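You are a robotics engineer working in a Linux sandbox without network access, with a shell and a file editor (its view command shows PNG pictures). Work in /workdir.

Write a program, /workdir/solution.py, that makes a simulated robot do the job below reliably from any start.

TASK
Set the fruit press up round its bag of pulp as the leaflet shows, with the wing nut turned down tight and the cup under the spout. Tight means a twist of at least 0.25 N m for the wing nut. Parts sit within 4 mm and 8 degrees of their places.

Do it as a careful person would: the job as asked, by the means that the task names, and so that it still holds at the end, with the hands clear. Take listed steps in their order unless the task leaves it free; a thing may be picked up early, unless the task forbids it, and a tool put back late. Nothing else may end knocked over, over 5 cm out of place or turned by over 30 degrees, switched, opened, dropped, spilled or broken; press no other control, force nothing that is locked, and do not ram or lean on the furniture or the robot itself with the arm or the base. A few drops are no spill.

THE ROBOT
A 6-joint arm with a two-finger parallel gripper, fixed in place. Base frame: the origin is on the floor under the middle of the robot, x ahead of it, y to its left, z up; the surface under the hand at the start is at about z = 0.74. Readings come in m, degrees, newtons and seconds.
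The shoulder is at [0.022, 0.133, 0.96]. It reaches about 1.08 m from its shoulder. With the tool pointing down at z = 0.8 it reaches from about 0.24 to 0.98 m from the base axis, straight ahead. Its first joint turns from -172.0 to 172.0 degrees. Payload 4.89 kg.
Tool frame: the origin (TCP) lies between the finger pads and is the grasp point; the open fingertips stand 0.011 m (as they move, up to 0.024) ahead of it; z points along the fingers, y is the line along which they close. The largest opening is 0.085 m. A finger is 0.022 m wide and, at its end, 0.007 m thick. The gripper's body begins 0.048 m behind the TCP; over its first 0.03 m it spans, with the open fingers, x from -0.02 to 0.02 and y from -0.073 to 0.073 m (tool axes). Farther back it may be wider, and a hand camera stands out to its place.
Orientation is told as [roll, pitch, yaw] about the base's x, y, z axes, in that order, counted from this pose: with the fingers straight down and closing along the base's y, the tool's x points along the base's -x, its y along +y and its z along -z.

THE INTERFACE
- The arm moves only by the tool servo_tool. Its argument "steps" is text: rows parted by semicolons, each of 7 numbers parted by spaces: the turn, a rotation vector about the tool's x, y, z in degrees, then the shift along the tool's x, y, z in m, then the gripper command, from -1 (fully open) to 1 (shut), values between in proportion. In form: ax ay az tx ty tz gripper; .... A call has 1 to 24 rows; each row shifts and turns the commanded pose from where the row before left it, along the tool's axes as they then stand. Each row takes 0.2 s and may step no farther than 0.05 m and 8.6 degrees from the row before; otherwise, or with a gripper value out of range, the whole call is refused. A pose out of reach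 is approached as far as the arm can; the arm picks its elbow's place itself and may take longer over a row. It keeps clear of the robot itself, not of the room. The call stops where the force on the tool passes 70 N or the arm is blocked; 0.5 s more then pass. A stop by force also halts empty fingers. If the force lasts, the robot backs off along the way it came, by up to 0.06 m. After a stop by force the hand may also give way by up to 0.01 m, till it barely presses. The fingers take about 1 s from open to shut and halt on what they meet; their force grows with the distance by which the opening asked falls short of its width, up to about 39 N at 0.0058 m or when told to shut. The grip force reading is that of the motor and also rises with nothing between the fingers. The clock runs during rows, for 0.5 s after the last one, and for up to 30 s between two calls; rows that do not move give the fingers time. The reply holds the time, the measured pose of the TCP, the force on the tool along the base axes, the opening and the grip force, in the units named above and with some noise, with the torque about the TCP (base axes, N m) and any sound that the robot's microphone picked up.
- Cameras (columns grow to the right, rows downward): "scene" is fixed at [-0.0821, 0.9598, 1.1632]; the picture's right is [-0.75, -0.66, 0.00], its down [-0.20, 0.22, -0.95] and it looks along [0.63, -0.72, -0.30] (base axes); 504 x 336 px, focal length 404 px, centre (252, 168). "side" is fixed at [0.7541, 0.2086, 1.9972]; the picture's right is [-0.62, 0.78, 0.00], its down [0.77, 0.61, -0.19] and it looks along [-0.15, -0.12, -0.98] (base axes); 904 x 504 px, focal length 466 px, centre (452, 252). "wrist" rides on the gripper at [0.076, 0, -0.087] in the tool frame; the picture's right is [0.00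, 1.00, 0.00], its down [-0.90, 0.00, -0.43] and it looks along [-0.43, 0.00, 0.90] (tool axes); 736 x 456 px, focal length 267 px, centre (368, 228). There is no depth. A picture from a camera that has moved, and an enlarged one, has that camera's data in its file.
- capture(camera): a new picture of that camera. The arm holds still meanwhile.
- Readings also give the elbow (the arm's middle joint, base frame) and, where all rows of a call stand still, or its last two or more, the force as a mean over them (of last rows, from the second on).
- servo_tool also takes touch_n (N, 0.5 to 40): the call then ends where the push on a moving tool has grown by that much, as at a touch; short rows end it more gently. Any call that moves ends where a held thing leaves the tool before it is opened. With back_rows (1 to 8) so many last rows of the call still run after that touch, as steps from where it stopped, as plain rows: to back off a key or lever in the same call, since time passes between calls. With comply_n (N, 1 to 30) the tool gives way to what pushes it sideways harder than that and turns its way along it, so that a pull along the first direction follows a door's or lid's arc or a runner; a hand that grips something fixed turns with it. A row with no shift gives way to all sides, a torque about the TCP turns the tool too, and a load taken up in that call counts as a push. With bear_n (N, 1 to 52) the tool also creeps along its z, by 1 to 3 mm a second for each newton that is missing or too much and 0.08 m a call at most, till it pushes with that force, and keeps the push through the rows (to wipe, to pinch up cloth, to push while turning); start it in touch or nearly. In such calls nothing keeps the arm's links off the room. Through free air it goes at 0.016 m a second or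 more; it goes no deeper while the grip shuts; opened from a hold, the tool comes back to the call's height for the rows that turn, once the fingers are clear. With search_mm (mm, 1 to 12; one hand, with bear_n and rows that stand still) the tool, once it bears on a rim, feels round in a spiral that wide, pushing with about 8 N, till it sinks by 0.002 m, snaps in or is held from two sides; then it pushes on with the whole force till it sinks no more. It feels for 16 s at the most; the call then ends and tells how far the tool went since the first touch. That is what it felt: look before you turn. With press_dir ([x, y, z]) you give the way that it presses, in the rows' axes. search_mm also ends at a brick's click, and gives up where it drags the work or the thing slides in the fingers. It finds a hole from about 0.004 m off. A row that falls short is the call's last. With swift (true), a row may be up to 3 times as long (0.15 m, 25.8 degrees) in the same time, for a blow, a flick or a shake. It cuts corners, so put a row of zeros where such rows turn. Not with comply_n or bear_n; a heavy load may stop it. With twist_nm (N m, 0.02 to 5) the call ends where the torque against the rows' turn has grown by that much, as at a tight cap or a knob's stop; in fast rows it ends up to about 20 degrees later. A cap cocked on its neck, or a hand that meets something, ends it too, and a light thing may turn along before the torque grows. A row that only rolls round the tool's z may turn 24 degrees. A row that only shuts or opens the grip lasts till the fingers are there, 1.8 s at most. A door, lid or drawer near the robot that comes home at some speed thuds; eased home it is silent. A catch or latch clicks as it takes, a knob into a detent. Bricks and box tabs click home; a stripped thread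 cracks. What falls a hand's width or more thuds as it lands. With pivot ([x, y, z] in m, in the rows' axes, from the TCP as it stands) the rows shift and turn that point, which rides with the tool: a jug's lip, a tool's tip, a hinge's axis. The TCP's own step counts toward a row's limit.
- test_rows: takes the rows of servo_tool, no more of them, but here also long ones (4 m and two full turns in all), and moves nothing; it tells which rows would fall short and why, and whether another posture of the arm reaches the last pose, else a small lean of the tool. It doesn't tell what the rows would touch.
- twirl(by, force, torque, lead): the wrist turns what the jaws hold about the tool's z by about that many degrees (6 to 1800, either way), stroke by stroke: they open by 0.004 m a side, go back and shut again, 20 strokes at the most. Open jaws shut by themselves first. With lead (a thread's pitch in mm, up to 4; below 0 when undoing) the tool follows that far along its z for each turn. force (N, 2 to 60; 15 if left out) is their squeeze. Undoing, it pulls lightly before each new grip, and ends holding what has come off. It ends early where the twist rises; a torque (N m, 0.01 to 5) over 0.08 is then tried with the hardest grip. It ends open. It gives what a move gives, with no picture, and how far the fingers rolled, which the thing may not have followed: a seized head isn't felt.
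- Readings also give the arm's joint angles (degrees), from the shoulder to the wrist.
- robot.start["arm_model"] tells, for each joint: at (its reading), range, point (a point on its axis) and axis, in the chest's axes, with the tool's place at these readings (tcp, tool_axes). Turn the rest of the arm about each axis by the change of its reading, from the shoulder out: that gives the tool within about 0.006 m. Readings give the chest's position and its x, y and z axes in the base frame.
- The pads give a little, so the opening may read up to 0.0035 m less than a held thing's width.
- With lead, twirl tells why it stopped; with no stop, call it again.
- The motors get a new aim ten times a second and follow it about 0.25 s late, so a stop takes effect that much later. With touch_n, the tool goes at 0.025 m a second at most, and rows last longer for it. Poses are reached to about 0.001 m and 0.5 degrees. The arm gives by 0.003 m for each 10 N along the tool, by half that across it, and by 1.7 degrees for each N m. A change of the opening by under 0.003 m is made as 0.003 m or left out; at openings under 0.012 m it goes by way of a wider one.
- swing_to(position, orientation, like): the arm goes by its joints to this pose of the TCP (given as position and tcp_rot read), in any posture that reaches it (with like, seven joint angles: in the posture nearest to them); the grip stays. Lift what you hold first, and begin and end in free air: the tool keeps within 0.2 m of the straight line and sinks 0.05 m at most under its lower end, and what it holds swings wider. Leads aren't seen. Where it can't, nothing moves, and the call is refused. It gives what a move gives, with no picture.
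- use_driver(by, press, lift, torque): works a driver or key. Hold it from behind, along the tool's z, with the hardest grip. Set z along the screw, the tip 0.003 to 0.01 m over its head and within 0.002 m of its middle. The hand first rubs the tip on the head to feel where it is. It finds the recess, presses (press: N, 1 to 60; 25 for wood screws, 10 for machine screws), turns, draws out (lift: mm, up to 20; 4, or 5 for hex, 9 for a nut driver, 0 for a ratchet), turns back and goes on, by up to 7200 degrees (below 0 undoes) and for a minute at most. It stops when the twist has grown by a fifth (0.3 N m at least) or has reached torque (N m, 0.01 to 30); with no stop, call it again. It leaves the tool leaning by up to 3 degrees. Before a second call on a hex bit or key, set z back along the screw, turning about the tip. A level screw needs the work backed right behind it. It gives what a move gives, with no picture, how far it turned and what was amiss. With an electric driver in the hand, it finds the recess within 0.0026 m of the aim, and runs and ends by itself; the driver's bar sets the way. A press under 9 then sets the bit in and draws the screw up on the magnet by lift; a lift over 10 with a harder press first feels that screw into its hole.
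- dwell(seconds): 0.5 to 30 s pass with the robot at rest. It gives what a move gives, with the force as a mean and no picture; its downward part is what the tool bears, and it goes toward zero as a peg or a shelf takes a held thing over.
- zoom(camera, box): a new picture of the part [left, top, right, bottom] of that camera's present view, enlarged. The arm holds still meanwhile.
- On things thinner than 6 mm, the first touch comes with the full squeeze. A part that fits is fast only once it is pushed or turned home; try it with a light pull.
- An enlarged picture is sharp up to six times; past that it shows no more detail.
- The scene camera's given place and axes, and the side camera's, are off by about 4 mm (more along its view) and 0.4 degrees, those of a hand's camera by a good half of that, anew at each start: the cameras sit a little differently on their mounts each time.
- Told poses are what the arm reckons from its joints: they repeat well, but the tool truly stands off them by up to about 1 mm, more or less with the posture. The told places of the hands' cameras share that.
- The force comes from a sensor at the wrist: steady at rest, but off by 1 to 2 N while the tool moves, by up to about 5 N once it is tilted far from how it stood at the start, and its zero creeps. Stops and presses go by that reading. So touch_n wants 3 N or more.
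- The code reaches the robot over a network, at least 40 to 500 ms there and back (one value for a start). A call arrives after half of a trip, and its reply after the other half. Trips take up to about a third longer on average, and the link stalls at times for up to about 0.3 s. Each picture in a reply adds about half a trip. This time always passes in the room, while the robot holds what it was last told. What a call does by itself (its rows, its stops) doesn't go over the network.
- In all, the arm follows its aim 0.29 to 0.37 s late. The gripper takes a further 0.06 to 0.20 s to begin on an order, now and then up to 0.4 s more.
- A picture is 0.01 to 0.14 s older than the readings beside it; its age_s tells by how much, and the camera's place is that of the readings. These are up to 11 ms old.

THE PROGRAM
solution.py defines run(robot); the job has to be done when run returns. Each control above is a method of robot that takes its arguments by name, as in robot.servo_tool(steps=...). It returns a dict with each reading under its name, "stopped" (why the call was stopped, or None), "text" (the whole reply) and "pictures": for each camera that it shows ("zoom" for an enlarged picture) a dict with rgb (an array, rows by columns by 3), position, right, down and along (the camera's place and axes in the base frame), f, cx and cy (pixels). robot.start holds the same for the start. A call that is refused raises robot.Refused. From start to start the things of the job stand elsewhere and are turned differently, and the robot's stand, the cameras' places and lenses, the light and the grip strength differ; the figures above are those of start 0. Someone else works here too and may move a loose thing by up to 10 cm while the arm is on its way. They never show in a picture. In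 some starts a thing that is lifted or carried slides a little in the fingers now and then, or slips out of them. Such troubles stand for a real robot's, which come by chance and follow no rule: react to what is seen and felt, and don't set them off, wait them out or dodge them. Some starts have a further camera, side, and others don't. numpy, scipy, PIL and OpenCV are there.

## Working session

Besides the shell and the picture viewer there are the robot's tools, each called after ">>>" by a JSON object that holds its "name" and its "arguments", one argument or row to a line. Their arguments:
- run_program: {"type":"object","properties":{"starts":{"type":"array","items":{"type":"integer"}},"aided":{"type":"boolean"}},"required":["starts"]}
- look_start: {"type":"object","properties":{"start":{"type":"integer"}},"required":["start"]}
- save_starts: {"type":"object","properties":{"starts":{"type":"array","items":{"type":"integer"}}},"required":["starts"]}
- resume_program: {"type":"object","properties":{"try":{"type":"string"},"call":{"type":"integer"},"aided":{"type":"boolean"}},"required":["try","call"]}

Start 0 reads:
clock: 0.0
position: [0.4268, 0.2458, 1.1801]
tcp_rot: [0.0, -0.1, 0.0]
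force: [0.0, 0.0, 0.0]
moment: [0.0, 0.0, 0.0]
width: 0.0853
grip_force: 0.0
joint angles: [16.2, -9.4, 0.0, 93.2, 83.9, 90.0, 16.2]
elbow: [-0.0088, -0.013, 1.3792]
chest position: [-0.0001, 0.0001, 0.9602]
chest axes: [[1.0, 0.0, 0.0], [0.0, 1.0, 0.0], [0.0, 0.0, 1.0]]
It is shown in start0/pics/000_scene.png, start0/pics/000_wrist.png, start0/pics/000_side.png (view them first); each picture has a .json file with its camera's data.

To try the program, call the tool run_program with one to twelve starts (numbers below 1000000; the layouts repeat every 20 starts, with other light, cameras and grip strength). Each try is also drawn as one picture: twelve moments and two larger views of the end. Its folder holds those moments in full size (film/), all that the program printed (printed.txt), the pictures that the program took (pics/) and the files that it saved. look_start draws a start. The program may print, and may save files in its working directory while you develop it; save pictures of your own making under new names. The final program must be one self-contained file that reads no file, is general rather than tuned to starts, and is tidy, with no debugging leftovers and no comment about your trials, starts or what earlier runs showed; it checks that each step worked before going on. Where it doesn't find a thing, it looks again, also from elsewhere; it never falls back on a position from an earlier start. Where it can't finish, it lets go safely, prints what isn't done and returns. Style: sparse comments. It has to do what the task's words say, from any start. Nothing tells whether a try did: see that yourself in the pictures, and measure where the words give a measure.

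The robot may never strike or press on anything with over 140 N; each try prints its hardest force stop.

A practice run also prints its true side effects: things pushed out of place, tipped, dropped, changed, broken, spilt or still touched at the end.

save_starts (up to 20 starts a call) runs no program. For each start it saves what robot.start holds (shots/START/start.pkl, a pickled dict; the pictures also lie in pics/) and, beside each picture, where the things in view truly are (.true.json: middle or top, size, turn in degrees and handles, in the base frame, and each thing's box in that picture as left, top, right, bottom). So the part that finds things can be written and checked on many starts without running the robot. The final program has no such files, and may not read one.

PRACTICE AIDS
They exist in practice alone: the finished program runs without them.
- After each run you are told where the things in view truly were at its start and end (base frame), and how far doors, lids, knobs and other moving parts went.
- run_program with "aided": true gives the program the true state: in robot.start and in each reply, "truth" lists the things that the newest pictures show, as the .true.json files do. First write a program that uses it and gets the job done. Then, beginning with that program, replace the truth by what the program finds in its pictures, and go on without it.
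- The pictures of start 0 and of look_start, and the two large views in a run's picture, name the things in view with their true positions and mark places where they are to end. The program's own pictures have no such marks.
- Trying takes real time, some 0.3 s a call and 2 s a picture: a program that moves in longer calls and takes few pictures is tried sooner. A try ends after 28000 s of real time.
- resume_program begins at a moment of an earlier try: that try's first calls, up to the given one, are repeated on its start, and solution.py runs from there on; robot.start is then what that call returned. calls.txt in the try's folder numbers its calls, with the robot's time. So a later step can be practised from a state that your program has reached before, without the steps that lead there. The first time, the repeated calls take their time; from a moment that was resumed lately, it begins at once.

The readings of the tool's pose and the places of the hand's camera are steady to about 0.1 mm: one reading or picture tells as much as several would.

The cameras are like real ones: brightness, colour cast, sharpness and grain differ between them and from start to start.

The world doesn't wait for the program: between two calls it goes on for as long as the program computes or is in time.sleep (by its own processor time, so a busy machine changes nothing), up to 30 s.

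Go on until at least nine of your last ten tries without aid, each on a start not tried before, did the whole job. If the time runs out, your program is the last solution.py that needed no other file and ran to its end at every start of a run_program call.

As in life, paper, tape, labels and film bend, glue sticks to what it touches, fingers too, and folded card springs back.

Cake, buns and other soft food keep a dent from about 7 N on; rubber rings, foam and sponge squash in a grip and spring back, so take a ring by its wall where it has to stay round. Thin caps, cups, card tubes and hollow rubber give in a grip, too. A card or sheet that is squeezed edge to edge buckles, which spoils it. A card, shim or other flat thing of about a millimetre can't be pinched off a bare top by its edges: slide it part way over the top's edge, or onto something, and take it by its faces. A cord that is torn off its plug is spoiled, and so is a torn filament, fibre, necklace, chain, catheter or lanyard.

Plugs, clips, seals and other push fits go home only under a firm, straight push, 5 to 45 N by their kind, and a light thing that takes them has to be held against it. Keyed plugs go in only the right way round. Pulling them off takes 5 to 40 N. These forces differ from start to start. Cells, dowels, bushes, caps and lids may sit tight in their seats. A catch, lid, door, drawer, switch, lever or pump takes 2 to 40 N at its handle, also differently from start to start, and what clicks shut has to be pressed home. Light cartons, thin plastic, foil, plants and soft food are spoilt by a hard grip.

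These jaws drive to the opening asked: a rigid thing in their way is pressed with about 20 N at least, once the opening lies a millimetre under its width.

```bash
cd /workdir; ls -laR . | head -50; for f in start0/pics/*.json; do echo $f; cat $f; echo; done; nproc; free -g; python3 -V
```

```text
.:
total 16
drwxr-xr-x  4 agent agent 4096 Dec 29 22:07 .
drwxr-xr-x 22 root  root  4096 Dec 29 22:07 ..
drwxr-xr-x  2 agent agent 4096 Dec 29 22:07 pics
drwxr-xr-x  3 agent agent 4096 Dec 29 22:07 start0

./pics:
total 8
drwxr-xr-x 2 agent agent 4096 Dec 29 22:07 .
drwxr-xr-x 4 agent agent 4096 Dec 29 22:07 ..

./start0:
total 12
drwxr-xr-x 3 agent agent 4096 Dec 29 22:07 .
drwxr-xr-x 4 agent agent 4096 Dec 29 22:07 ..
drwxr-xr-x 2 agent agent 4096 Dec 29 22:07 pics

./start0/pics:
total 1520
drwxr-xr-x 2 agent agent   4096 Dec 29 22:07 .
drwxr-xr-x 3 agent agent   4096 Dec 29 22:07 ..
-rw-r--r-- 1 agent agent    198 Jan  1  1970 000_scene.json
-rw-r--r-- 1 agent agent 237622 Jan  1  1970 000_scene.png
-rw-r--r-- 1 agent agent    198 Jan  1  1970 000_side.json
-rw-r--r-- 1 agent agent 746829 Jan  1  1970 000_side.png
-rw-r--r-- 1 agent agent    192 Jan  1  1970 000_wrist.json
-rw-r--r-- 1 agent agent 542314 Jan  1  1970 000_wrist.png
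start0/pics/000_scene.json
{"position": [-0.0821, 0.9598, 1.1632], "right": [-0.7501, -0.6614, 0.0], "down": [-0.1971, 0.2236, -0.9546], "along": [0.6313, -0.716, -0.298], "f": 403.7, "cx": 252.0, "cy": 168.0, "age_s": 0.103}
start0/pics/000_side.json
{"position": [0.7541, 0.2086, 1.9972], "right": [-0.6237, 0.7817, 0.0], "down": [0.7667, 0.6118, -0.1947], "along": [-0.1522, -0.1215, -0.9809], "f": 465.9, "cx": 452.0, "cy": 252.0, "age_s": 0.118}
start0/pics/000_wrist.json
{"position": [0.35, 0.2466, 1.267], "right": [-0.0003, 1.0, -0.0007], "down": [0.9024, 0.0006, 0.431], "along": [0.431, -0.0004, -0.9024], "f": 266.6, "cx": 368.0, "cy": 228.0, "age_s": 0.019}
2
               total        used        free      shared  buff/cache   available
Mem:               3           0           3           0           0           3
Swap:              0           0           0
Python 3.13.15
```

View /workdir/start0/pics/000_scene.png

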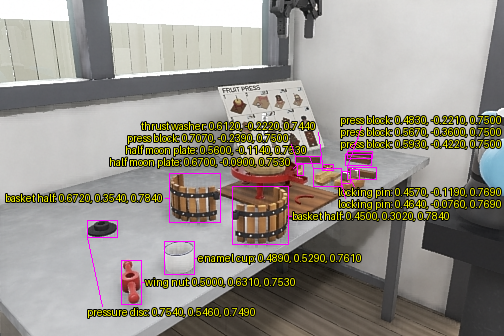

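View /workdir/start0/pics/000_wrist.png

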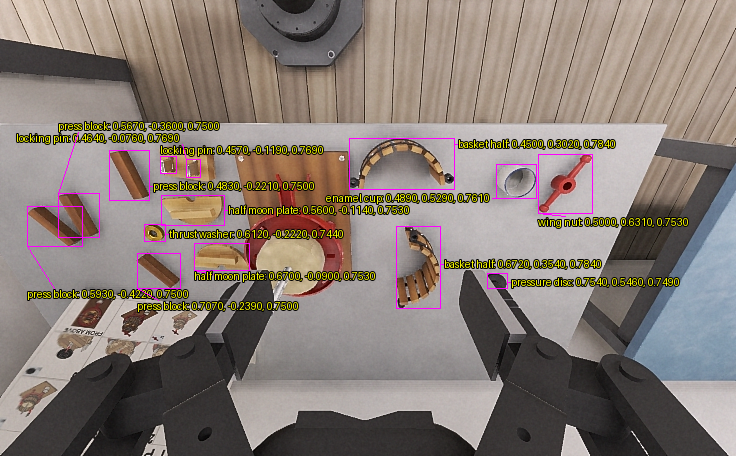

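View /workdir/start0/pics/000_side.png

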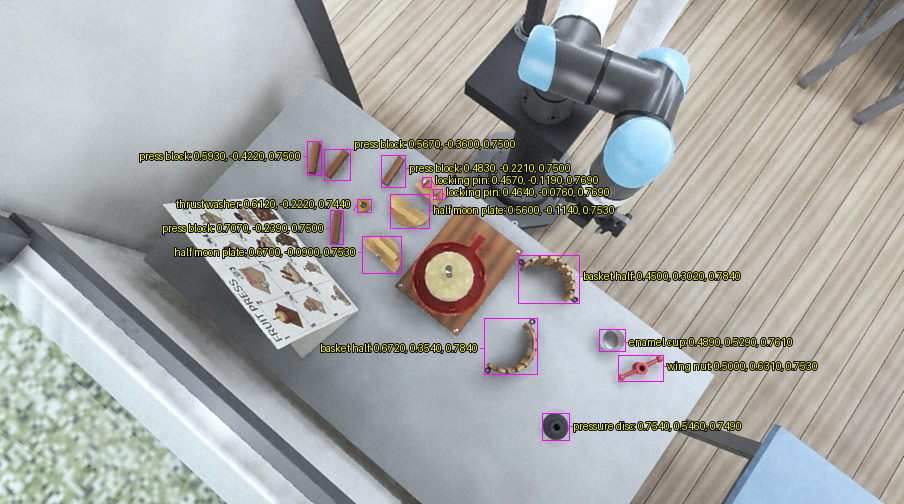

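>>> {"name": "save_starts", "arguments": {
  "starts": [0,1,2,3,4,5,6,7,8,9,10,11,12,13,14,15,16,17,18,19]
}}

```text
shots/0: start.pkl, pics/000_scene.true.json, pics/000_wrist.true.json, pics/000_side.true.json
shots/1: start.pkl, pics/000_scene.true.json, pics/000_wrist.true.json, pics/000_side.true.json
shots/2: start.pkl, pics/000_scene.true.json, pics/000_wrist.true.json, pics/000_side.true.json
shots/3: start.pkl, pics/000_scene.true.json, pics/000_wrist.true.json, pics/000_side.true.json
shots/4: start.pkl, pics/000_scene.true.json, pics/000_wrist.true.json, pics/000_side.true.json
shots/5: start.pkl, pics/000_scene.true.json, pics/000_wrist.true.json, pics/000_side.true.json
shots/6: start.pkl, pics/000_scene.true.json, pics/000_wrist.true.json, pics/000_side.true.json
shots/7: start.pkl, pics/000_scene.true.json, pics/000_wrist.true.json, pics/000_side.true.json
shots/8: start.pkl, pics/000_scene.true.json, pics/000_wrist.true.json, pics/000_side.true.json
shots/9: start.pkl, pics/000_scene.true.json, pics/000_wrist.true.json, pics/000_side.true.json
shots/10: start.pkl, pics/000_scene.true.json, pics/000_wrist.true.json, pics/000_side.true.json
shots/11: start.pkl, pics/000_scene.true.json, pics/000_wrist.true.json, pics/000_side.true.json
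shots/12: start.pkl, pics/000_scene.true.json, pics/000_wrist.true.json, pics/000_side.true.json
shots/13: start.pkl, pics/000_scene.true.json, pics/000_wrist.true.json, pics/000_side.true.json
shots/14: start.pkl, pics/000_scene.true.json, pics/000_wrist.true.json, pics/000_side.true.json
shots/15: start.pkl, pics/000_scene.true.json, pics/000_wrist.true.json, pics/000_side.true.json
shots/16: start.pkl, pics/000_scene.true.json, pics/000_wrist.true.json, pics/000_side.true.json
shots/17: start.pkl, pics/000_scene.true.json, pics/000_wrist.true.json, pics/000_side.true.json
shots/18: start.pkl, pics/000_scene.true.json, pics/000_wrist.true.json, pics/000_side.true.json
shots/19: start.pkl, pics/000_scene.true.json, pics/000_wrist.true.json, pics/000_side.true.json
```

```bash
cd /workdir; ls -R shots | head -40; pip list 2>/dev/null
```

```text
shots:
0
1
10
11
12
13
14
15
16
17
18
19
2
3
4
5
6
7
8
9

shots/0:
pics
start.pkl

shots/0/pics:
000_scene.json
000_scene.png
000_scene.true.json
000_side.json
000_side.png
000_side.true.json
000_wrist.json
000_wrist.png
000_wrist.true.json

shots/1:
pics
start.pkl
```

```bash
cd /workdir; cat shots/0/pics/000_side.true.json; echo; python3 -c "
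import pickle
s=pickle.load(open('shots/0/start.pkl','rb'))
for k,v in s.items():
    if k!='pictures': print(k,':',v)
for k,v in s['pictures'].items(): print(k,{a:(b if a!='rgb' else b.shape) for a,b in v.items()})
import cv2,scipy,numpy,PIL
print(cv2.__version__,scipy.__version__,numpy.__version__)
"; which gcc g++ cc; python3 -c "help('modules')" 2>/dev/null | tail -70
```

```text
{"time_s": 0.0, "things": [{"name": "basket half", "centre": [0.672, 0.354, 0.784], "size": [0.182, 0.071, 0.088], "yaw": -5.0, "tilt": 0, "foot_top_z": [0.74, 0.828], "box": [484, 318, 537, 374]}, {"name": "locking pin", "centre": [0.457, -0.119, 0.769], "size": [0.006, 0.03, 0.047], "yaw": -99.0, "tilt": 0, "foot_top_z": [0.746, 0.793], "box": [422, 177, 431, 187]}, {"name": "half moon plate", "centre": [0.67, -0.09, 0.753], "size": [0.124, 0.062, 0.026], "yaw": 86.0, "tilt": 0, "foot_top_z": [0.74, 0.766], "box": [362, 236, 401, 273]}, {"name": "basket half", "centre": [0.45, 0.302, 0.784], "size": [0.182, 0.071, 0.088], "yaw": 93.0, "tilt": 0, "foot_top_z": [0.74, 0.828], "box": [518, 255, 579, 303]}, {"name": "locking pin", "centre": [0.464, -0.076, 0.769], "size": [0.006, 0.03, 0.047], "yaw": -99.0, "tilt": 0, "foot_top_z": [0.746, 0.793], "box": [433, 189, 442, 199]}, {"name": "half moon plate", "centre": [0.56, -0.114, 0.753], "size": [0.124, 0.062, 0.026], "yaw": -87.0, "tilt": 0, "foot_top_z": [0.74, 0.766], "box": [390, 194, 429, 228]}, {"name": "press block", "centre": [0.593, -0.422, 0.75], "size": [0.092, 0.02, 0.02], "yaw": -148.0, "tilt": 0, "foot_top_z": [0.74, 0.76], "box": [307, 141, 321, 175]}, {"name": "press block", "centre": [0.567, -0.36, 0.75], "size": [0.092, 0.02, 0.02], "yaw": -175.0, "tilt": 0, "foot_top_z": [0.74, 0.76], "box": [324, 149, 350, 180]}, {"name": "press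 block", "centre": [0.483, -0.221, 0.75], "size": [0.092, 0.02, 0.02], "yaw": 8.0, "tilt": 0, "foot_top_z": [0.74, 0.76], "box": [381, 155, 405, 187]}, {"name": "press block", "centre": [0.707, -0.239, 0.75], "size": [0.092, 0.02, 0.02], "yaw": -146.0, "tilt": 0, "foot_top_z": [0.74, 0.76], "box": [330, 210, 343, 244]}, {"name": "pressure disc", "centre": [0.754, 0.546, 0.749], "size": [0.066, 0.066, 0.018], "yaw": -73.0, "tilt": 0, "foot_top_z": [0.74, 0.758], "box": [542, 413, 569, 440]}, {"name": "thrust washer", "centre": [0.612, -0.222, 0.744], "size": [0.038, 0.038, 0.009], "yaw": -156.0, "tilt": 0, "foot_top_z": [0.74, 0.749], "box": [357, 199, 371, 212]}, {"name": "enamel cup", "centre": [0.489, 0.529, 0.761], "size": [0.056, 0.055, 0.042], "yaw": -62.0, "tilt": 0, "foot_top_z": [0.74, 0.782], "box": [599, 329, 625, 351]}, {"name": "wing nut", "centre": [0.5, 0.631, 0.753], "size": [0.128, 0.032, 0.026], "yaw": -27.0, "tilt": 0, "foot_top_z": [0.74, 0.766], "box": [618, 355, 663, 381]}]}
stopped : None
text : clock: 0.0
position: [0.4268, 0.2458, 1.1801]
tcp_rot: [0.0, -0.1, 0.0]
force: [0.0, 0.0, 0.0]
moment: [0.0, 0.0, 0.0]
width: 0.0853
grip_force: 0.0
joint angles: [16.2, -9.4, 0.0, 93.2, 83.9, 90.0, 16.2]
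elbow: [-0.0088, -0.013, 1.3792]
chest position: [-0.0001, 0.0001, 0.9602]
chest axes: [[1.0, 0.0, 0.0], [0.0, 1.0, 0.0], [0.0, 0.0, 1.0]]
clock : 0.0
position : [0.4268, 0.2458, 1.1801]
tcp_rot : [0.0, -0.1, 0.0]
force : [0.0, 0.0, 0.0]
moment : [0.0, 0.0, 0.0]
width : 0.0853
grip_force : 0.0
joint angles : [16.2, -9.4, 0.0, 93.2, 83.9, 90.0, 16.2]
elbow : [-0.0088, -0.013, 1.3792]
chest position : [-0.0001, 0.0001, 0.9602]
chest axes : [[1.0, 0.0, 0.0], [0.0, 1.0, 0.0], [0.0, 0.0, 1.0]]
arm_model : {'at': [16.16, -9.41, 0.0, 93.18, 83.86, 90.0, 16.16], 'range': [[-170.0, 170.0], [-95.0, 112.0], [0.0, 0.0], [2.0, 164.0], [-66.0, 273.0], [-170.0, 170.0], [-175.0, 175.0]], 'point': [[0.06, 0.0, 0.0], [0.0216, 0.1326, 0.0], [0.0216, 0.1326, 0.0], [-0.0087, -0.0126, 0.4193], [0.3656, 0.0958, 0.4618], [0.3303, 0.2178, 0.4618], [0.4265, 0.2457, 0.3619]], 'axis': [[0.0, 0.0, 1.0], [-0.2783, 0.9605, 0.0], [0.0, 0.0, 0.0], [-0.2783, 0.9605, 0.0], [0.2783, -0.9605, 0.0], [-0.9605, -0.2783, -0.0015], [0.0015, 0.0004, -1.0]], 'slides': [False, False, False, False, False, False, False], 'tcp': [0.4267, 0.2457, 0.2199], 'tool_axes': [[-1.0, 0.0, -0.0015], [0.0, 1.0, 0.0004], [0.0015, 0.0004, -1.0]]}
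scene {'position': array([-0.0821,  0.9598,  1.1632]), 'right': array([-0.7501, -0.6614,  0.    ]), 'down': array([-0.1971,  0.2236, -0.9546]), 'along': array([ 0.6313, -0.716 , -0.298 ]), 'f': 403.7, 'cx': 252.0, 'cy': 168.0, 'age_s': 0.103, 'rgb': (336, 504, 3)}
wrist {'position': array([0.35  , 0.2466, 1.267 ]), 'right': array([-3.e-04,  1.e+00, -7.e-04]), 'down': array([9.024e-01, 6.000e-04, 4.310e-01]), 'along': array([ 4.310e-01, -4.000e-04, -9.024e-01]), 'f': 266.6, 'cx': 368.0, 'cy': 228.0, 'age_s': 0.019, 'rgb': (456, 736, 3)}
side {'position': array([0.7541, 0.2086, 1.9972]), 'right': array([-0.6237,  0.7817,  0.    ]), 'down': array([ 0.7667,  0.6118, -0.1947]), 'along': array([-0.1522, -0.1215, -0.9809]), 'f': 465.9, 'cx': 452.0, 'cy': 252.0, 'age_s': 0.118, 'rgb': (504, 904, 3)}
4.12.0 1.16.1 2.3.5
_blake2             _testclinic_limited gettext             shlex
_bz2                _testexternalinspection glfw                shutil
_codecs             _testimportmultiple glob                signal
_codecs_cn          _testinternalcapi   graphlib            site
_codecs_hk          _testlimitedcapi    grp                 smtplib
_codecs_iso2022     _testmultiphase     gzip                socket
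_codecs_jp          _testsinglephase    hashlib             socketserver
_codecs_kr          _thread             heapq               sqlite3
_codecs_tw          _threading_local    hmac                sre_compile
_collections        _tokenize           html                sre_constants
_collections_abc    _tracemalloc        http                sre_parse
_colorize           _typing             idlelib             ssl
_compat_pickle      _uuid               imaplib             stat
_compression        _warnings           importlib           statistics
_contextvars        _weakref            importlib_resources string
_csv                _weakrefset         inspect             stringprep
_ctypes             _xxtestfuzz         io                  struct
_ctypes_test        _zoneinfo           ipaddress           subprocess
_curses             abc                 itertools           symtable
_curses_panel       absl                json                sys
_datetime           antigravity         keyword             sysconfig
_dbm                argparse            linecache           syslog
_decimal            array               locale              tabnanny
_elementtree        ast                 logging             tarfile
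_functools          asyncio             lzma                tempfile
_gdbm               atexit              mailbox             termios
_hashlib            base64              marshal             test
_heapq              bdb                 math                textwrap
_imp                binascii            mimetypes           this
_interpchannels     bisect              mmap                threading
_interpqueues       builtins            modulefinder        time
_interpreters       bz2                 mujoco              timeit
_io                 cProfile            multiprocessing     tkinter
_ios_support        calendar            netrc               token
_json               cmath               ntpath              tokenize
_locale             cmd                 nturl2path          tomllib
_lsprof             code                numbers             trace
_lzma               codecs              numpy               traceback
_markupbase         codeop              opcode              tracemalloc
_md5                collections         operator            tty
_multibytecodec     colorsys            optparse            turtle
_multiprocessing    compileall          os                  turtledemo
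_opcode             concurrent          pathlib             types
_opcode_metadata    configparser        pdb                 typing
_operator           contextlib          pickle              typing_extensions
_osx_support        contextvars         pickletools         unicodedata
_pickle             copy                pkgutil             unittest
_posixshmem         copyreg             platform            urllib
_posixsubprocess    csv                 plistlib            uuid
_py_abc             ctypes              poplib              venv
_pydatetime         curses              posix               warnings
_pydecimal          cv2                 posixpath           wave
_pyio               dataclasses         pprint              weakref
_pylong             datetime            profile             webbrowser
_pyrepl             dbm                 pstats              wsgiref
_queue              decimal             pty                 xml
_random             difflib             pwd                 xmlrpc
_sha1               dis                 py_compile          xxlimited
_sha2               doctest             pyclbr              xxlimited_35
_sha3               email               pydoc               xxsubtype
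_signal             encodings           pydoc_data          zipapp
_sitebuiltins       ensurepip           pyexpat             zipfile
_socket             enum                queue               zipimport
_sqlite3            errno               quopri              zipp
_sre                etils               random              zlib
_ssl                faulthandler        re                  zoneinfo

Enter any module name to get more help.  Or, type "modules spam" to search
for modules whose name or summary contain the string "spam".
which: no gcc in (/usr/local/sbin:/usr/local/bin:/usr/sbin:/usr/bin:/sbin:/bin)
which: no g++ in (/usr/local/sbin:/usr/local/bin:/usr/sbin:/usr/bin:/sbin:/bin)
which: no cc in (/usr/local/sbin:/usr/local/bin:/usr/sbin:/usr/bin:/sbin:/bin)
```

```bash
cd /workdir; mkdir -p tools v; cat > tools/mont.py <<'E'
import sys,cv2,numpy as np
def mont(files,out,cols=2,scale=1.0,labels=None):
    ims=[cv2.imread(f) if isinstance(f,str) else f for f in files]
    ims=[cv2.resize(i,None,fx=scale,fy=scale,interpolation=cv2.INTER_AREA if scale<1 else cv2.INTER_CUBIC) for i in ims]
    h=max(i.shape[0] for i in ims);w=max(i.shape[1] for i in ims)
    rows=(len(ims)+cols-1)//cols
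    M=np.zeros((rows*h,cols*w,3),np.uint8)
    for k,i in enumerate(ims):
        r,c=divmod(k,cols);M[r*h:r*h+i.shape[0],c*w:c*w+i.shape[1]]=i
        t=labels[k] if labels else (files[k][-30:] if isinstance(files[k],str) else str(k))
        cv2.putText(M,t,(c*w+3,r*h+14),0,0.45,(255,0,255),1,cv2.LINE_AA)
    cv2.imwrite(out,M)
if __name__=='__main__':
    mont(sys.argv[4:],sys.argv[1],int(sys.argv[2]),float(sys.argv[3]))
E
python3 tools/mont.py v/side.jpg 4 0.5 $(for i in $(seq 0 19); do echo shots/$i/pics/000_side.png; done)
python3 tools/mont.py v/wrist.jpg 4 0.65 $(for i in $(seq 0 19); do echo shots/$i/pics/000_wrist.png; done)
python3 - <<'E'
import pickle
for i in range(20):
    s=pickle.load(open(f'/workdir/shots/{i}/start.pkl','rb'))
    print(i,s['position'],s['tcp_rot'],s['joint angles'],s['chest position'],s['chest axes'][0],[(k,v['rgb'].shape[:2],v['f']) for k,v in s['pictures'].items()])
E
```

```text
0 [0.4268, 0.2458, 1.1801] [0.0, -0.1, 0.0] [16.2, -9.4, 0.0, 93.2, 83.9, 90.0, 16.2] [-0.0001, 0.0001, 0.9602] [1.0, 0.0, 0.0] [('scene', (336, 504), 403.7), ('wrist', (456, 736), 266.6), ('side', (504, 904), 465.9)]
1 [0.3986, 0.2768, 1.1432] [0.0, 0.0, -0.1] [21.4, -10.2, 0.0, 99.2, 89.0, 90.0, 21.6] [-0.0, 0.0001, 0.9598] [1.0, 0.0, 0.0] [('scene', (336, 504), 461.6), ('wrist', (456, 736), 266.6), ('side', (504, 904), 494.4)]
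2 [0.3785, 0.4542, 1.0975] [0.0, 0.1, 0.1] [40.9, 6.6, 0.0, 89.6, 96.1, 89.9, 40.9] [-0.0003, -0.0001, 0.9599] [1.0, 0.0, 0.0] [('scene', (336, 504), 461.6), ('wrist', (456, 736), 266.6), ('side', (504, 904), 493.2)]
3 [0.3739, -0.2698, 1.0944] [0.0, 0.0, 0.0] [-59.6, -13.4, 0.0, 108.8, 95.4, 90.0, -59.6] [-0.0001, 0.0002, 0.9598] [1.0, 0.0, 0.0] [('scene', (336, 504), 441.8), ('wrist', (456, 736), 266.6), ('side', (504, 904), 692.4)]
4 [0.6276, -0.1486, 1.1237] [0.0, 0.0, 0.0] [-27.9, 10.8, 0.0, 81.0, 91.7, 90.0, -27.9] [-0.0001, -0.0002, 0.96] [1.0, 0.0, 0.0] [('scene', (336, 504), 395.9), ('wrist', (456, 736), 266.6), ('side', (504, 904), 543.2)]
5 [0.3149, -0.4886, 1.1624] [0.1, 0.0, 0.1] [-76.6, 5.9, 0.0, 81.0, 86.8, 90.0, -76.6] [-0.0002, -0.0002, 0.96] [1.0, 0.0004, 0.0] [('scene', (336, 504), 386.0), ('wrist', (456, 736), 266.6), ('side', (504, 904), 491.0)]
6 [0.5308, 0.1676, 1.1383] [0.0, 0.0, 0.0] [4.1, -1.4, 0.0, 92.1, 90.7, 90.0, 4.1] [0.0001, -0.0, 0.9601] [1.0, 0.0, 0.0] [('scene', (336, 504), 453.1), ('wrist', (456, 736), 266.6), ('side', (504, 904), 545.0)]
7 [0.3391, 0.4714, 1.1778] [0.0, 0.0, 0.0] [45.2, 5.5, 0.0, 79.1, 84.6, 90.0, 45.2] [0.0003, 0.0001, 0.9598] [1.0, 0.0, 0.0] [('scene', (336, 504), 333.1), ('wrist', (456, 736), 266.6), ('side', (504, 904), 459.2)]
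8 [0.536, 0.1312, 1.1493] [0.0, 0.0, 0.0] [-0.4, -2.3, 0.0, 91.3, 89.1, 90.0, -0.3] [0.0002, -0.0002, 0.9599] [1.0, 0.0, 0.0] [('scene', (336, 504), 461.6), ('wrist', (456, 736), 266.6), ('side', (504, 904), 523.5)]
9 [0.5211, 0.2064, 1.1364] [0.0, 0.0, 0.0] [8.7, -0.7, 0.0, 91.6, 91.0, 90.0, 8.7] [0.0001, 0.0, 0.9602] [1.0, 0.0, 0.0] [('scene', (336, 504), 340.1), ('wrist', (456, 736), 266.6), ('side', (504, 904), 590.9)]
10 [0.5471, -0.1223, 1.1486] [0.1, 0.0, -0.1] [-29.6, -1.1, 0.0, 90.2, 89.1, 89.9, -29.5] [0.0001, 0.0, 0.9599] [1.0, 0.0, 0.0] [('scene', (336, 504), 412.1), ('wrist', (456, 736), 266.6), ('side', (504, 904), 555.3)]
11 [0.4535, 0.1028, 1.1406] [0.0, 0.1, 0.0] [-4.6, -14.7, 0.0, 103.0, 88.2, 90.0, -4.7] [-0.0001, -0.0001, 0.96] [1.0, 0.0, 0.0] [('scene', (336, 504), 382.4), ('wrist', (456, 736), 266.6), ('side', (504, 904), 562.1)]
12 [0.4962, -0.2607, 1.1774] [0.0, 0.0, 0.0] [-46.2, 0.0, 0.0, 85.0, 84.9, 90.0, -46.2] [0.0001, -0.0001, 0.96] [1.0, 0.0, 0.0] [('scene', (336, 504), 426.7), ('wrist', (456, 736), 266.6), ('side', (504, 904), 637.3)]
13 [0.3655, -0.4336, 1.1626] [-0.1, -0.1, -0.1] [-69.5, 2.9, 0.0, 84.2, 87.2, 90.0, -69.4] [-0.0001, -0.0, 0.9601] [1.0, 0.0004, 0.0] [('scene', (336, 504), 382.4), ('wrist', (456, 736), 266.6), ('side', (504, 904), 532.4)]
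14 [0.5301, -0.1814, 1.1414] [0.0, -0.1, -0.1] [-36.5, -0.9, 0.0, 91.2, 90.4, 90.0, -36.5] [-0.0, 0.0, 0.9599] [1.0, 0.0, 0.0] [('scene', (336, 504), 408.2), ('wrist', (456, 736), 266.6), ('side', (504, 904), 540.8)]
15 [0.2005, -0.3982, 1.1394] [0.0, 0.0, 0.1] [-89.1, -12.4, 0.0, 101.5, 89.1, 90.0, -89.1] [-0.0, 0.0001, 0.9601] [1.0, 0.0004, 0.0] [('scene', (336, 504), 382.9), ('wrist', (456, 736), 266.6), ('side', (504, 904), 500.7)]
16 [0.5484, -0.119, 1.1436] [0.0, -0.1, 0.0] [-29.2, -1.1, 0.0, 91.0, 90.0, 90.0, -29.2] [-0.0, 0.0, 0.9597] [1.0, 0.0, 0.0] [('scene', (336, 504), 385.9), ('wrist', (456, 736), 266.6), ('side', (504, 904), 599.2)]
17 [0.5603, -0.067, 1.121] [0.0, -0.1, 0.0] [-23.0, -0.7, 0.0, 93.9, 93.4, 90.0, -23.0] [-0.0, -0.0001, 0.9599] [1.0, 0.0, 0.0] [('scene', (336, 504), 431.9), ('wrist', (456, 736), 266.6), ('side', (504, 904), 412.8)]
18 [0.1334, 0.4652, 1.1493] [-0.1, 0.0, 0.0] [64.6, -5.4, 0.0, 94.2, 88.7, 90.0, 64.6] [-0.0, -0.0002, 0.9599] [1.0, -0.0002, 0.0] [('scene', (336, 504), 430.3), ('wrist', (456, 736), 266.6), ('side', (504, 904), 423.8)]
19 [0.4999, -0.2536, 1.1868] [0.0, 0.0, -0.1] [-45.3, 0.0, 0.0, 83.6, 83.6, 90.0, -45.2] [-0.0002, -0.0, 0.9599] [1.0, 0.0, 0.0] [('scene', (336, 504), 397.3), ('wrist', (456, 736), 266.6), ('side', (504, 904), 430.0)]
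```

View /workdir/v/wrist.jpg

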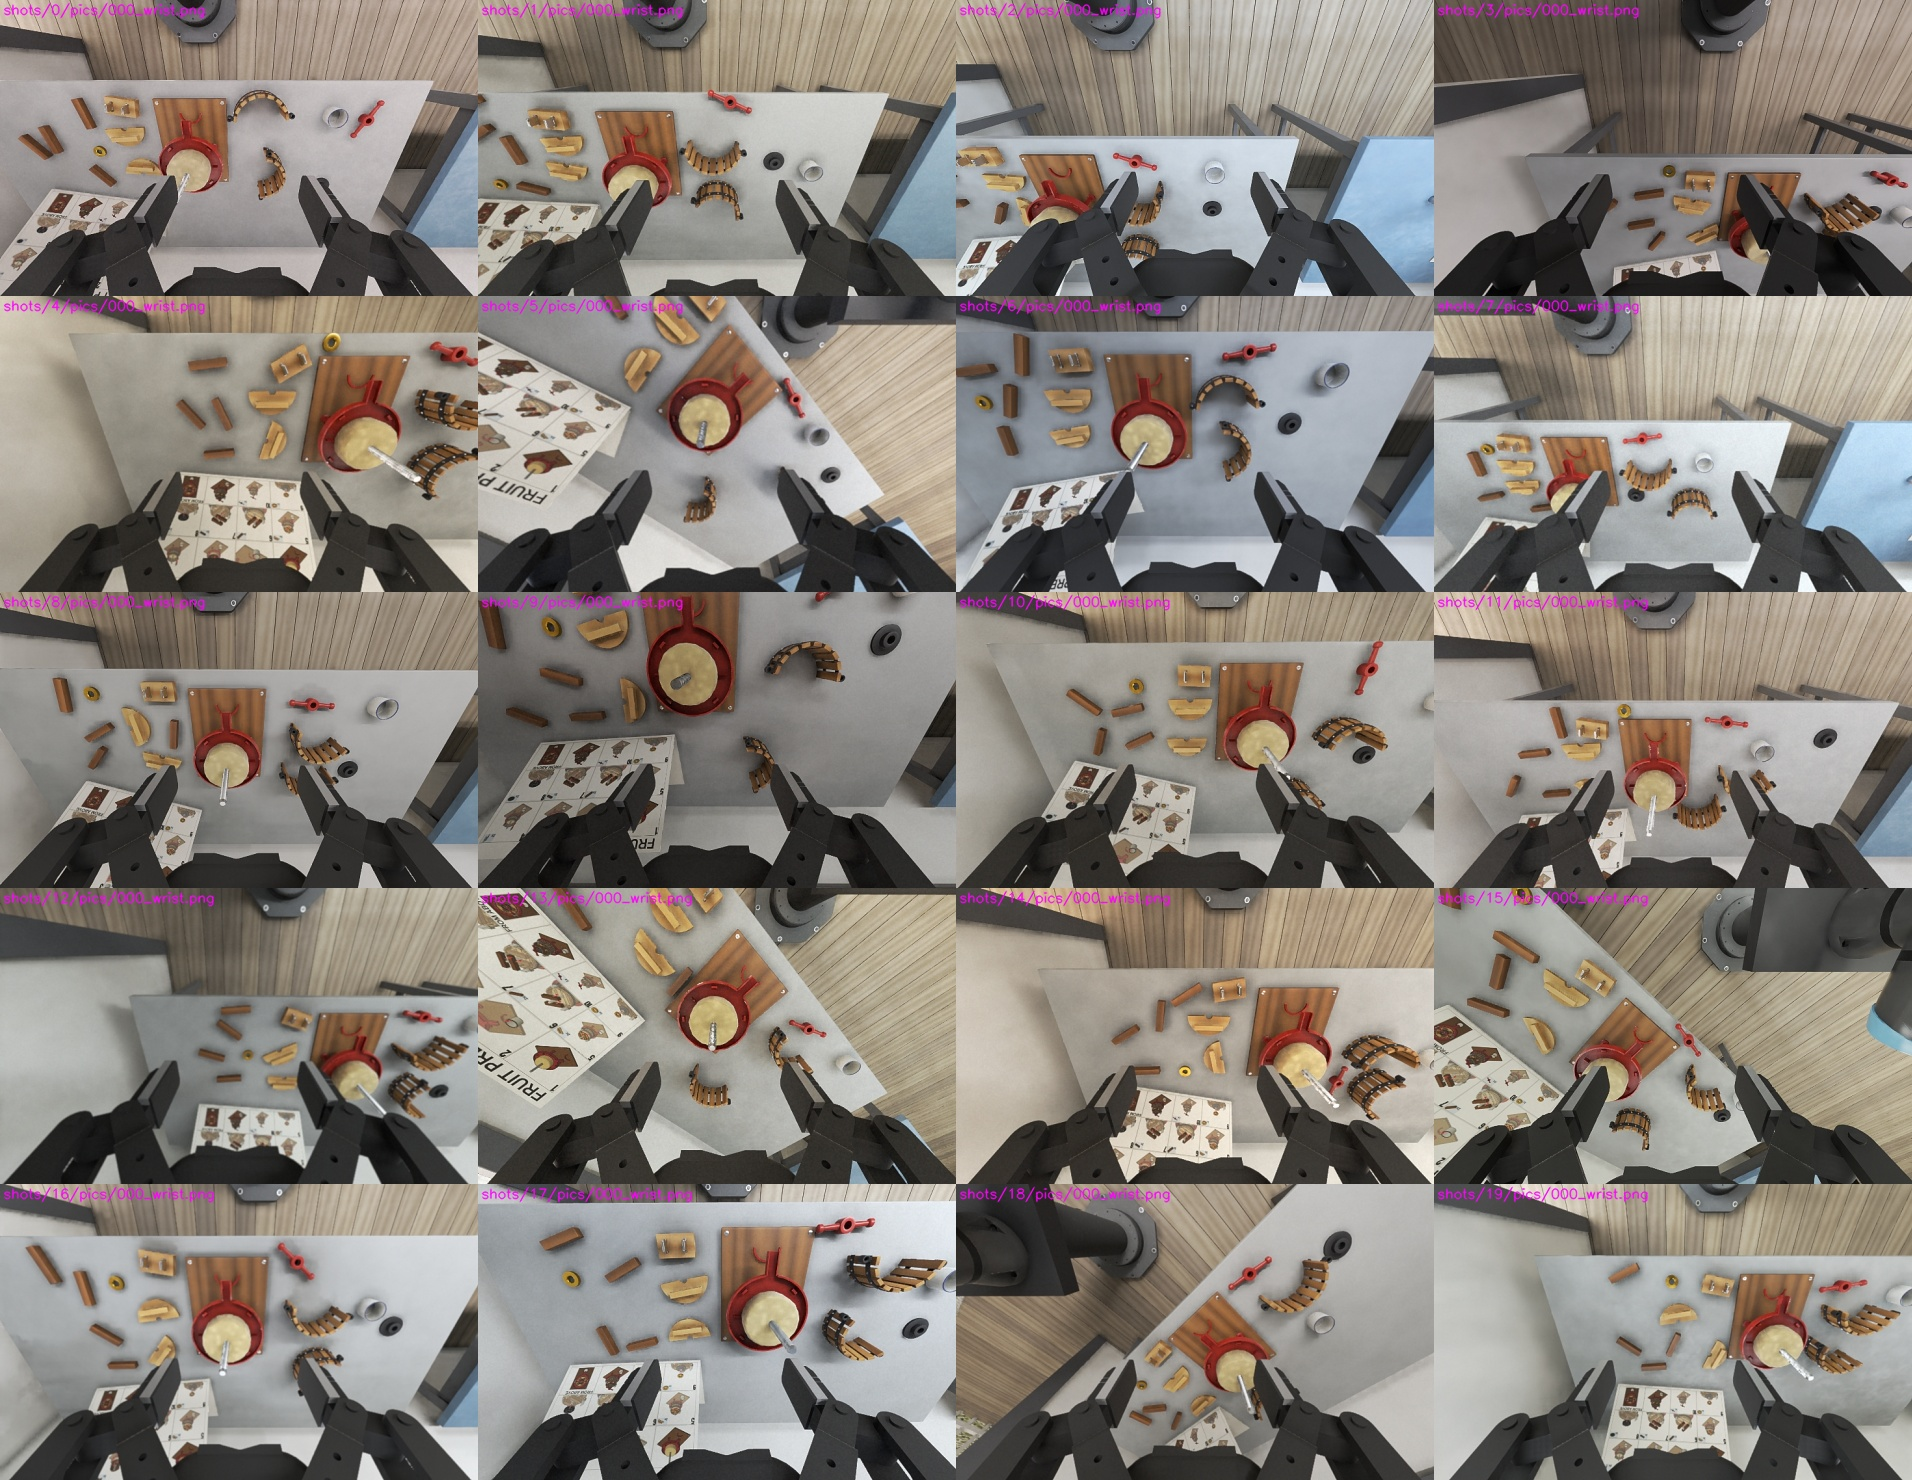

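View /workdir/v/side.jpg

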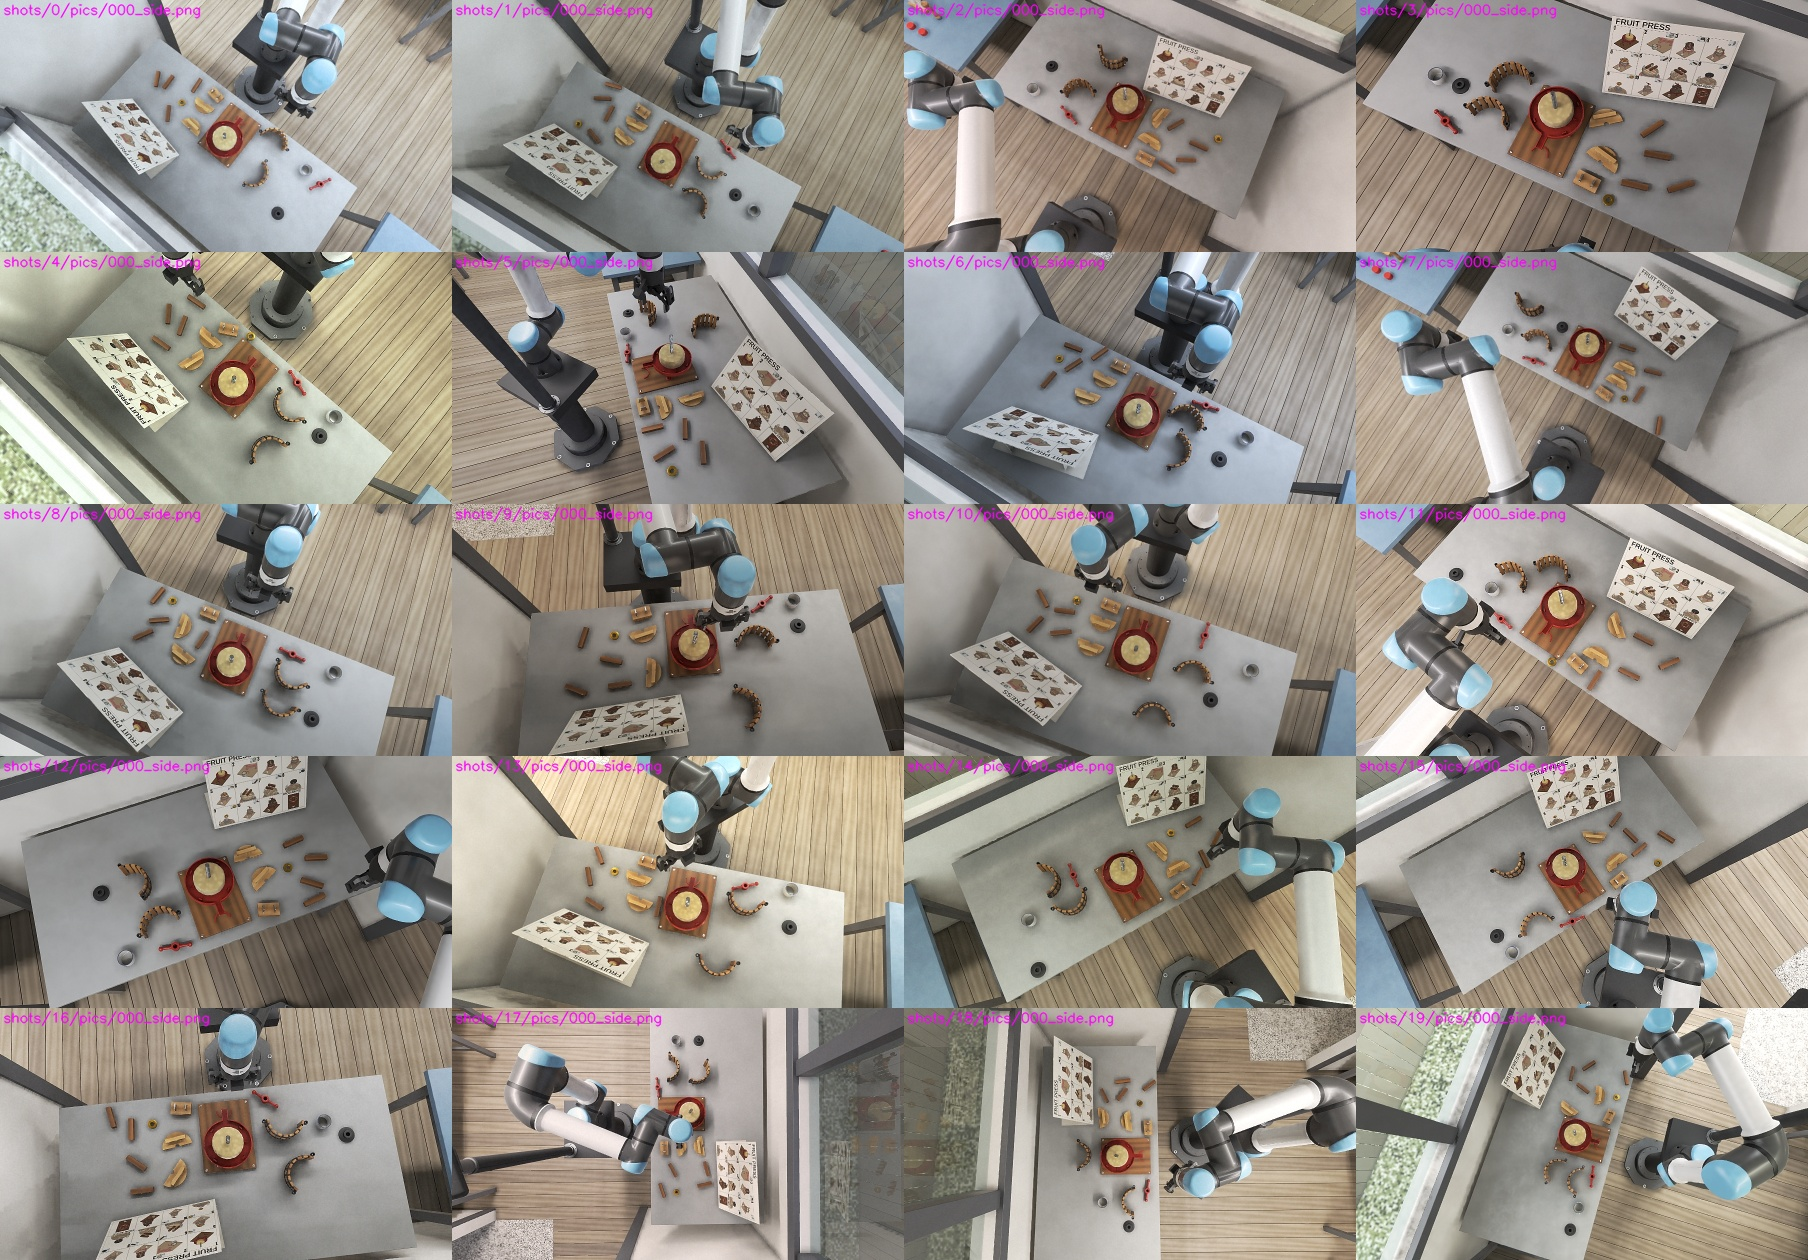

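```bash
cd /workdir; cat > tools/lib0.py <<'E'
import numpy as np, cv2, pickle
from scipy.spatial.transform import Rotation as Rot
R0=np.diag([-1.,1,-1])
def ori(rpy): return Rot.from_euler('xyz',rpy,degrees=True).as_matrix()@R0
class Arm:
    def __init__(s,robot):
        s.r=robot; s.last=robot.start; s.g=-1.0; s.sync(); s.n=0
    def sync(s):
        s.p=np.array(s.last['position']); s.R=ori(s.last['tcp_rot'])
    def go(s,p,R=None,g=None,step=0.045,ang=8.0,still=0,**kw):
        R=s.R if R is None else R; p=np.array(p,float)
        if g is not None: s.g=g
        rv=Rot.from_matrix(s.R.T@R).as_rotvec()
        n=max(1,int(np.ceil(max(np.linalg.norm(p-s.p)/step,np.degrees(np.linalg.norm(rv))/ang))))
        rows=[];Rc=s.R
        for i in range(n):
            t=Rc.T@(p-s.p)/n
            rows.append([*np.degrees(rv/n),*t,s.g]); Rc=Rc@Rot.from_rotvec(rv/n).as_matrix()
        rows+=[[0]*6+[s.g]]*still
        for i in range(0,len(rows),24):
            s.last=s.r.servo_tool(steps=';'.join(' '.join('%.6f'%v for v in r) for r in rows[i:i+24]),**kw)
            if s.last['stopped']: print('stopped',s.last['stopped']);break
        s.sync()
        print('go',np.round(p,4),'->',s.last['position'],s.last['tcp_rot'],s.last['force'],s.last['clock'],list(s.last['pictures']))
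        return s.last
    def view(s,target,dist,yaw,tilt,**kw):
        # camera axis through target, tilt = angle of camera axis from straight down
        R=ori([0,-(tilt-25.5),yaw])
        al=R@np.array([-0.431,0,0.9024])
        c=np.array(target)-dist*al
        return s.go(c-R@np.array([0.076,0,-0.087]),R,**kw)
E
cat tools/lib0.py > solution.py; cat >> solution.py <<'E'
def run(robot):
    a=Arm(robot)
    print(robot.start.get('truth'))
    r=robot.zoom(camera='scene',box=[200,65,330,175]); print(r['text'])
    a.go([0.55,-0.1,1.2],ori([0,0,0]))
    print(a.last['text'])
    a.view([0.9,-0.22,0.85],0.38,0,45)
    r=robot.capture(camera='wrist'); print(r['text'])
    a.view([0.9,-0.22,0.78],0.30,0,35)
    r=robot.capture(camera='wrist')
    a.go([0.55,0.,1.2],ori([0,0,0]))
    a.view([0.66,0.07,0.8],0.40,0,0)
    r=robot.capture(camera='wrist')
    r=robot.zoom(camera='wrist',box=[268,128,468,328]); print(r['text'],{k:(v if k!='rgb' else v.shape) for k,v in r['pictures']['zoom'].items()})
E
```

```text
(no output)
```

>>> {"name": "run_program", "arguments": {
  "starts": [0],
  "aided": true
}}

```text
start 0: the program ran to its end; ended at 11 s after 10 calls; force stops 0; side effects: none; picture: runs/002_start0/film.png
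truly, at the start (base frame, m): basket half middle [0.672, 0.354, 0.784], turned -5.0 degrees; locking pin middle [0.457, -0.119, 0.769], turned -99.0 degrees; half moon plate middle [0.67, -0.09, 0.753], turned 86.0 degrees; basket half middle [0.45, 0.302, 0.784], turned 93.0 degrees; locking pin middle [0.464, -0.076, 0.769], turned -99.0 degrees; half moon plate middle [0.56, -0.114, 0.753], turned -87.0 degrees; press block middle [0.593, -0.422, 0.75], turned -148.0 degrees; press block middle [0.567, -0.36, 0.75], turned -175.0 degrees; press block middle [0.483, -0.221, 0.75], turned 8.0 degrees; press block middle [0.707, -0.239, 0.75], turned -146.0 degrees; pressure disc middle [0.754, 0.546, 0.749], turned -73.0 degrees; thrust washer middle [0.612, -0.222, 0.744], turned -156.0 degrees; enamel cup middle [0.489, 0.529, 0.761], turned -62.0 degrees; wing nut middle [0.5, 0.631, 0.753], turned -27.0 degrees
truly, at the end (base frame, m): basket half middle [0.672, 0.354, 0.784], turned -5.0 degrees; locking pin middle [0.457, -0.119, 0.769], turned -99.0 degrees; half moon plate middle [0.67, -0.09, 0.753], turned 86.0 degrees; basket half middle [0.45, 0.302, 0.784], turned 93.0 degrees; locking pin middle [0.464, -0.076, 0.769], turned -99.0 degrees; half moon plate middle [0.56, -0.114, 0.753], turned -87.0 degrees; press block middle [0.593, -0.422, 0.75], turned -148.0 degrees; press block middle [0.567, -0.36, 0.75], turned -175.0 degrees; press block middle [0.483, -0.221, 0.75], turned 8.0 degrees; press block middle [0.707, -0.239, 0.75], turned -146.0 degrees; pressure disc middle [0.754, 0.546, 0.749], turned -73.0 degrees; thrust washer middle [0.612, -0.222, 0.744], turned -156.0 degrees; enamel cup middle [0.489, 0.529, 0.761], turned -62.0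 degrees; wing nut middle [0.5, 0.631, 0.753], turned -27.0 degrees; pin holder middle [0.46, -0.097, 0.752], turned -99.0 degrees
': [0.56, -0.114, 0.753], 'size': [0.124, 0.062, 0.026], 'yaw': -87.0, 'tilt': 0, 'foot_top_z': [0.74, 0.766]}, {'name': 'press block', 'centre': [0.593, -0.422, 0.75], 'size': [0.092, 0.02, 0.02], 'yaw': -148.0, 'tilt': 0, 'foot_top_z': [0.74, 0.76]}, {'name': 'press block', 'centre': [0.567, -0.36, 0.75], 'size': [0.092, 0.02, 0.02], 'yaw': -175.0, 'tilt': 0, 'foot_top_z': [0.74, 0.76]}, {'name': 'press block', 'centre': [0.483, -0.221, 0.75], 'size': [0.092, 0.02, 0.02], 'yaw': 8.0, 'tilt': 0, 'foot_top_z': [0.74, 0.76]}, {'name': 'press block', 'centre': [0.707, -0.239, 0.75], 'size': [0.092, 0.02, 0.02], 'yaw': -146.0, 'tilt': 0, 'foot_top_z': [0.74, 0.76]}, {'name': 'pressure disc', 'centre': [0.754, 0.546, 0.749], 'size': [0.066, 0.066, 0.018], 'yaw': -73.0, 'tilt': 0, 'foot_top_z': [0.74, 0.758]}, {'name': 'thrust washer', 'centre': [0.612, -0.222, 0.744], 'size': [0.038, 0.038, 0.009], 'yaw': -156.0, 'tilt': 0, 'foot_top_z': [0.74, 0.749]}, {'name': 'enamel cup', 'centre': [0.489, 0.529, 0.761], 'size': [0.056, 0.055, 0.042], 'yaw': -62.0, 'tilt': 0, 'foot_top_z': [0.74, 0.782]}, {'name': 'wing nut', 'centre': [0.5, 0.631, 0.753], 'size': [0.128, 0.032, 0.026], 'yaw': -27.0, 'tilt': 0, 'foot_top_z': [0.74, 0.766]}]
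3.05 times; it has an f, cx and cy of its own
go [ 0.55 -0.1   1.2 ] -> [0.5495, -0.0998, 1.1996] [0.2, 0.0, 0.0] [-0.6, -0.4, -0.3] 2.6 []
clock: 2.6
position: [0.5495, -0.0998, 1.1996]
tcp_rot: [0.2, 0.0, 0.0]
force: [-0.6, -0.4, -0.3]
moment: [0.04, -0.07, 0.0]
width: 0.0853
grip_force: 0.0
joint angles: [-27.2, -0.9, 0.0, 82.5, 81.6, 89.8, -27.2]
elbow: [0.057, 0.0091, 1.385]
joints allow a turn about the tool's z of: [200.0, -140.0]
chest position: [0.0, 0.0, 0.9602]
chest axes: [[1.0, -0.0001, -0.0001], [0.0001, 1.0, 0.0], [0.0001, 0.0, 1.0]]
go [ 0.7318 -0.22    1.0619] -> [0.7322, -0.2206, 1.0622] [0.1, -19.0, 0.0] [-0.5, -0.6, 0.4] 4.5 []
taken
go [ 0.8171 -0.22    0.9524] -> [0.8182, -0.2199, 0.953] [-0.3, -10.0, 0.1] [-0.4, -0.3, 0.5] 6.2 []
go [0.55 0.   1.2 ] -> [0.5497, -0.0003, 1.2002] [0.1, -0.4, 0.1] [-0.3, -0.4, -0.3] 9.0 []
go [0.6909 0.07   1.0888] -> [0.6909, 0.0698, 1.0873] [-0.2, 26.1, -0.4] [-0.2, 0.1, -0.8] 10.9 []
2.28 times; it has an f, cx and cy of its own {'position': array([0.6601, 0.0712, 1.1992]), 'right': array([ 0.0057,  1.    , -0.0034]), 'down': array([ 0.9999, -0.0057, -0.0115]), 'along': array([-0.0115, -0.0034, -0.9999]), 'f': 607.9, 'cx': 368.0, 'cy': 228.0, 'age_s': 0.038, 'rgb': (456, 736, 3)}
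```

```bash
cd /workdir; ls -R runs/002_start0; cat runs/002_start0/calls.txt | cut -c1-200
```

```text
runs/002_start0:
calls.txt
film
film.png
pics
printed.txt
solution.py

runs/002_start0/film:
00_0s.png
01_0s.png
02_0s.png
03_6s.png
04_6s.png
05_6s.png
06_6s.png
07_6s.png
08_6s.png
09_11s.png
10_11s.png
11_11s.png

runs/002_start0/pics:
000_scene.json
000_scene.png
000_side.json
000_side.png
000_wrist.json
000_wrist.png
001_zoom.json
001_zoom.png
004_wrist.json
004_wrist.png
007_wrist.json
007_wrist.png
010_wrist.json
010_wrist.png
011_zoom.json
011_zoom.png
1 0.1 s zoom
2 2.6 s servo_tool
3 4.5 s servo_tool
4 4.6 s capture
5 6.2 s servo_tool
6 6.3 s capture
7 9.0 s servo_tool
8 10.9 s servo_tool
9 10.9 s capture
10 11.0 s zoom
```

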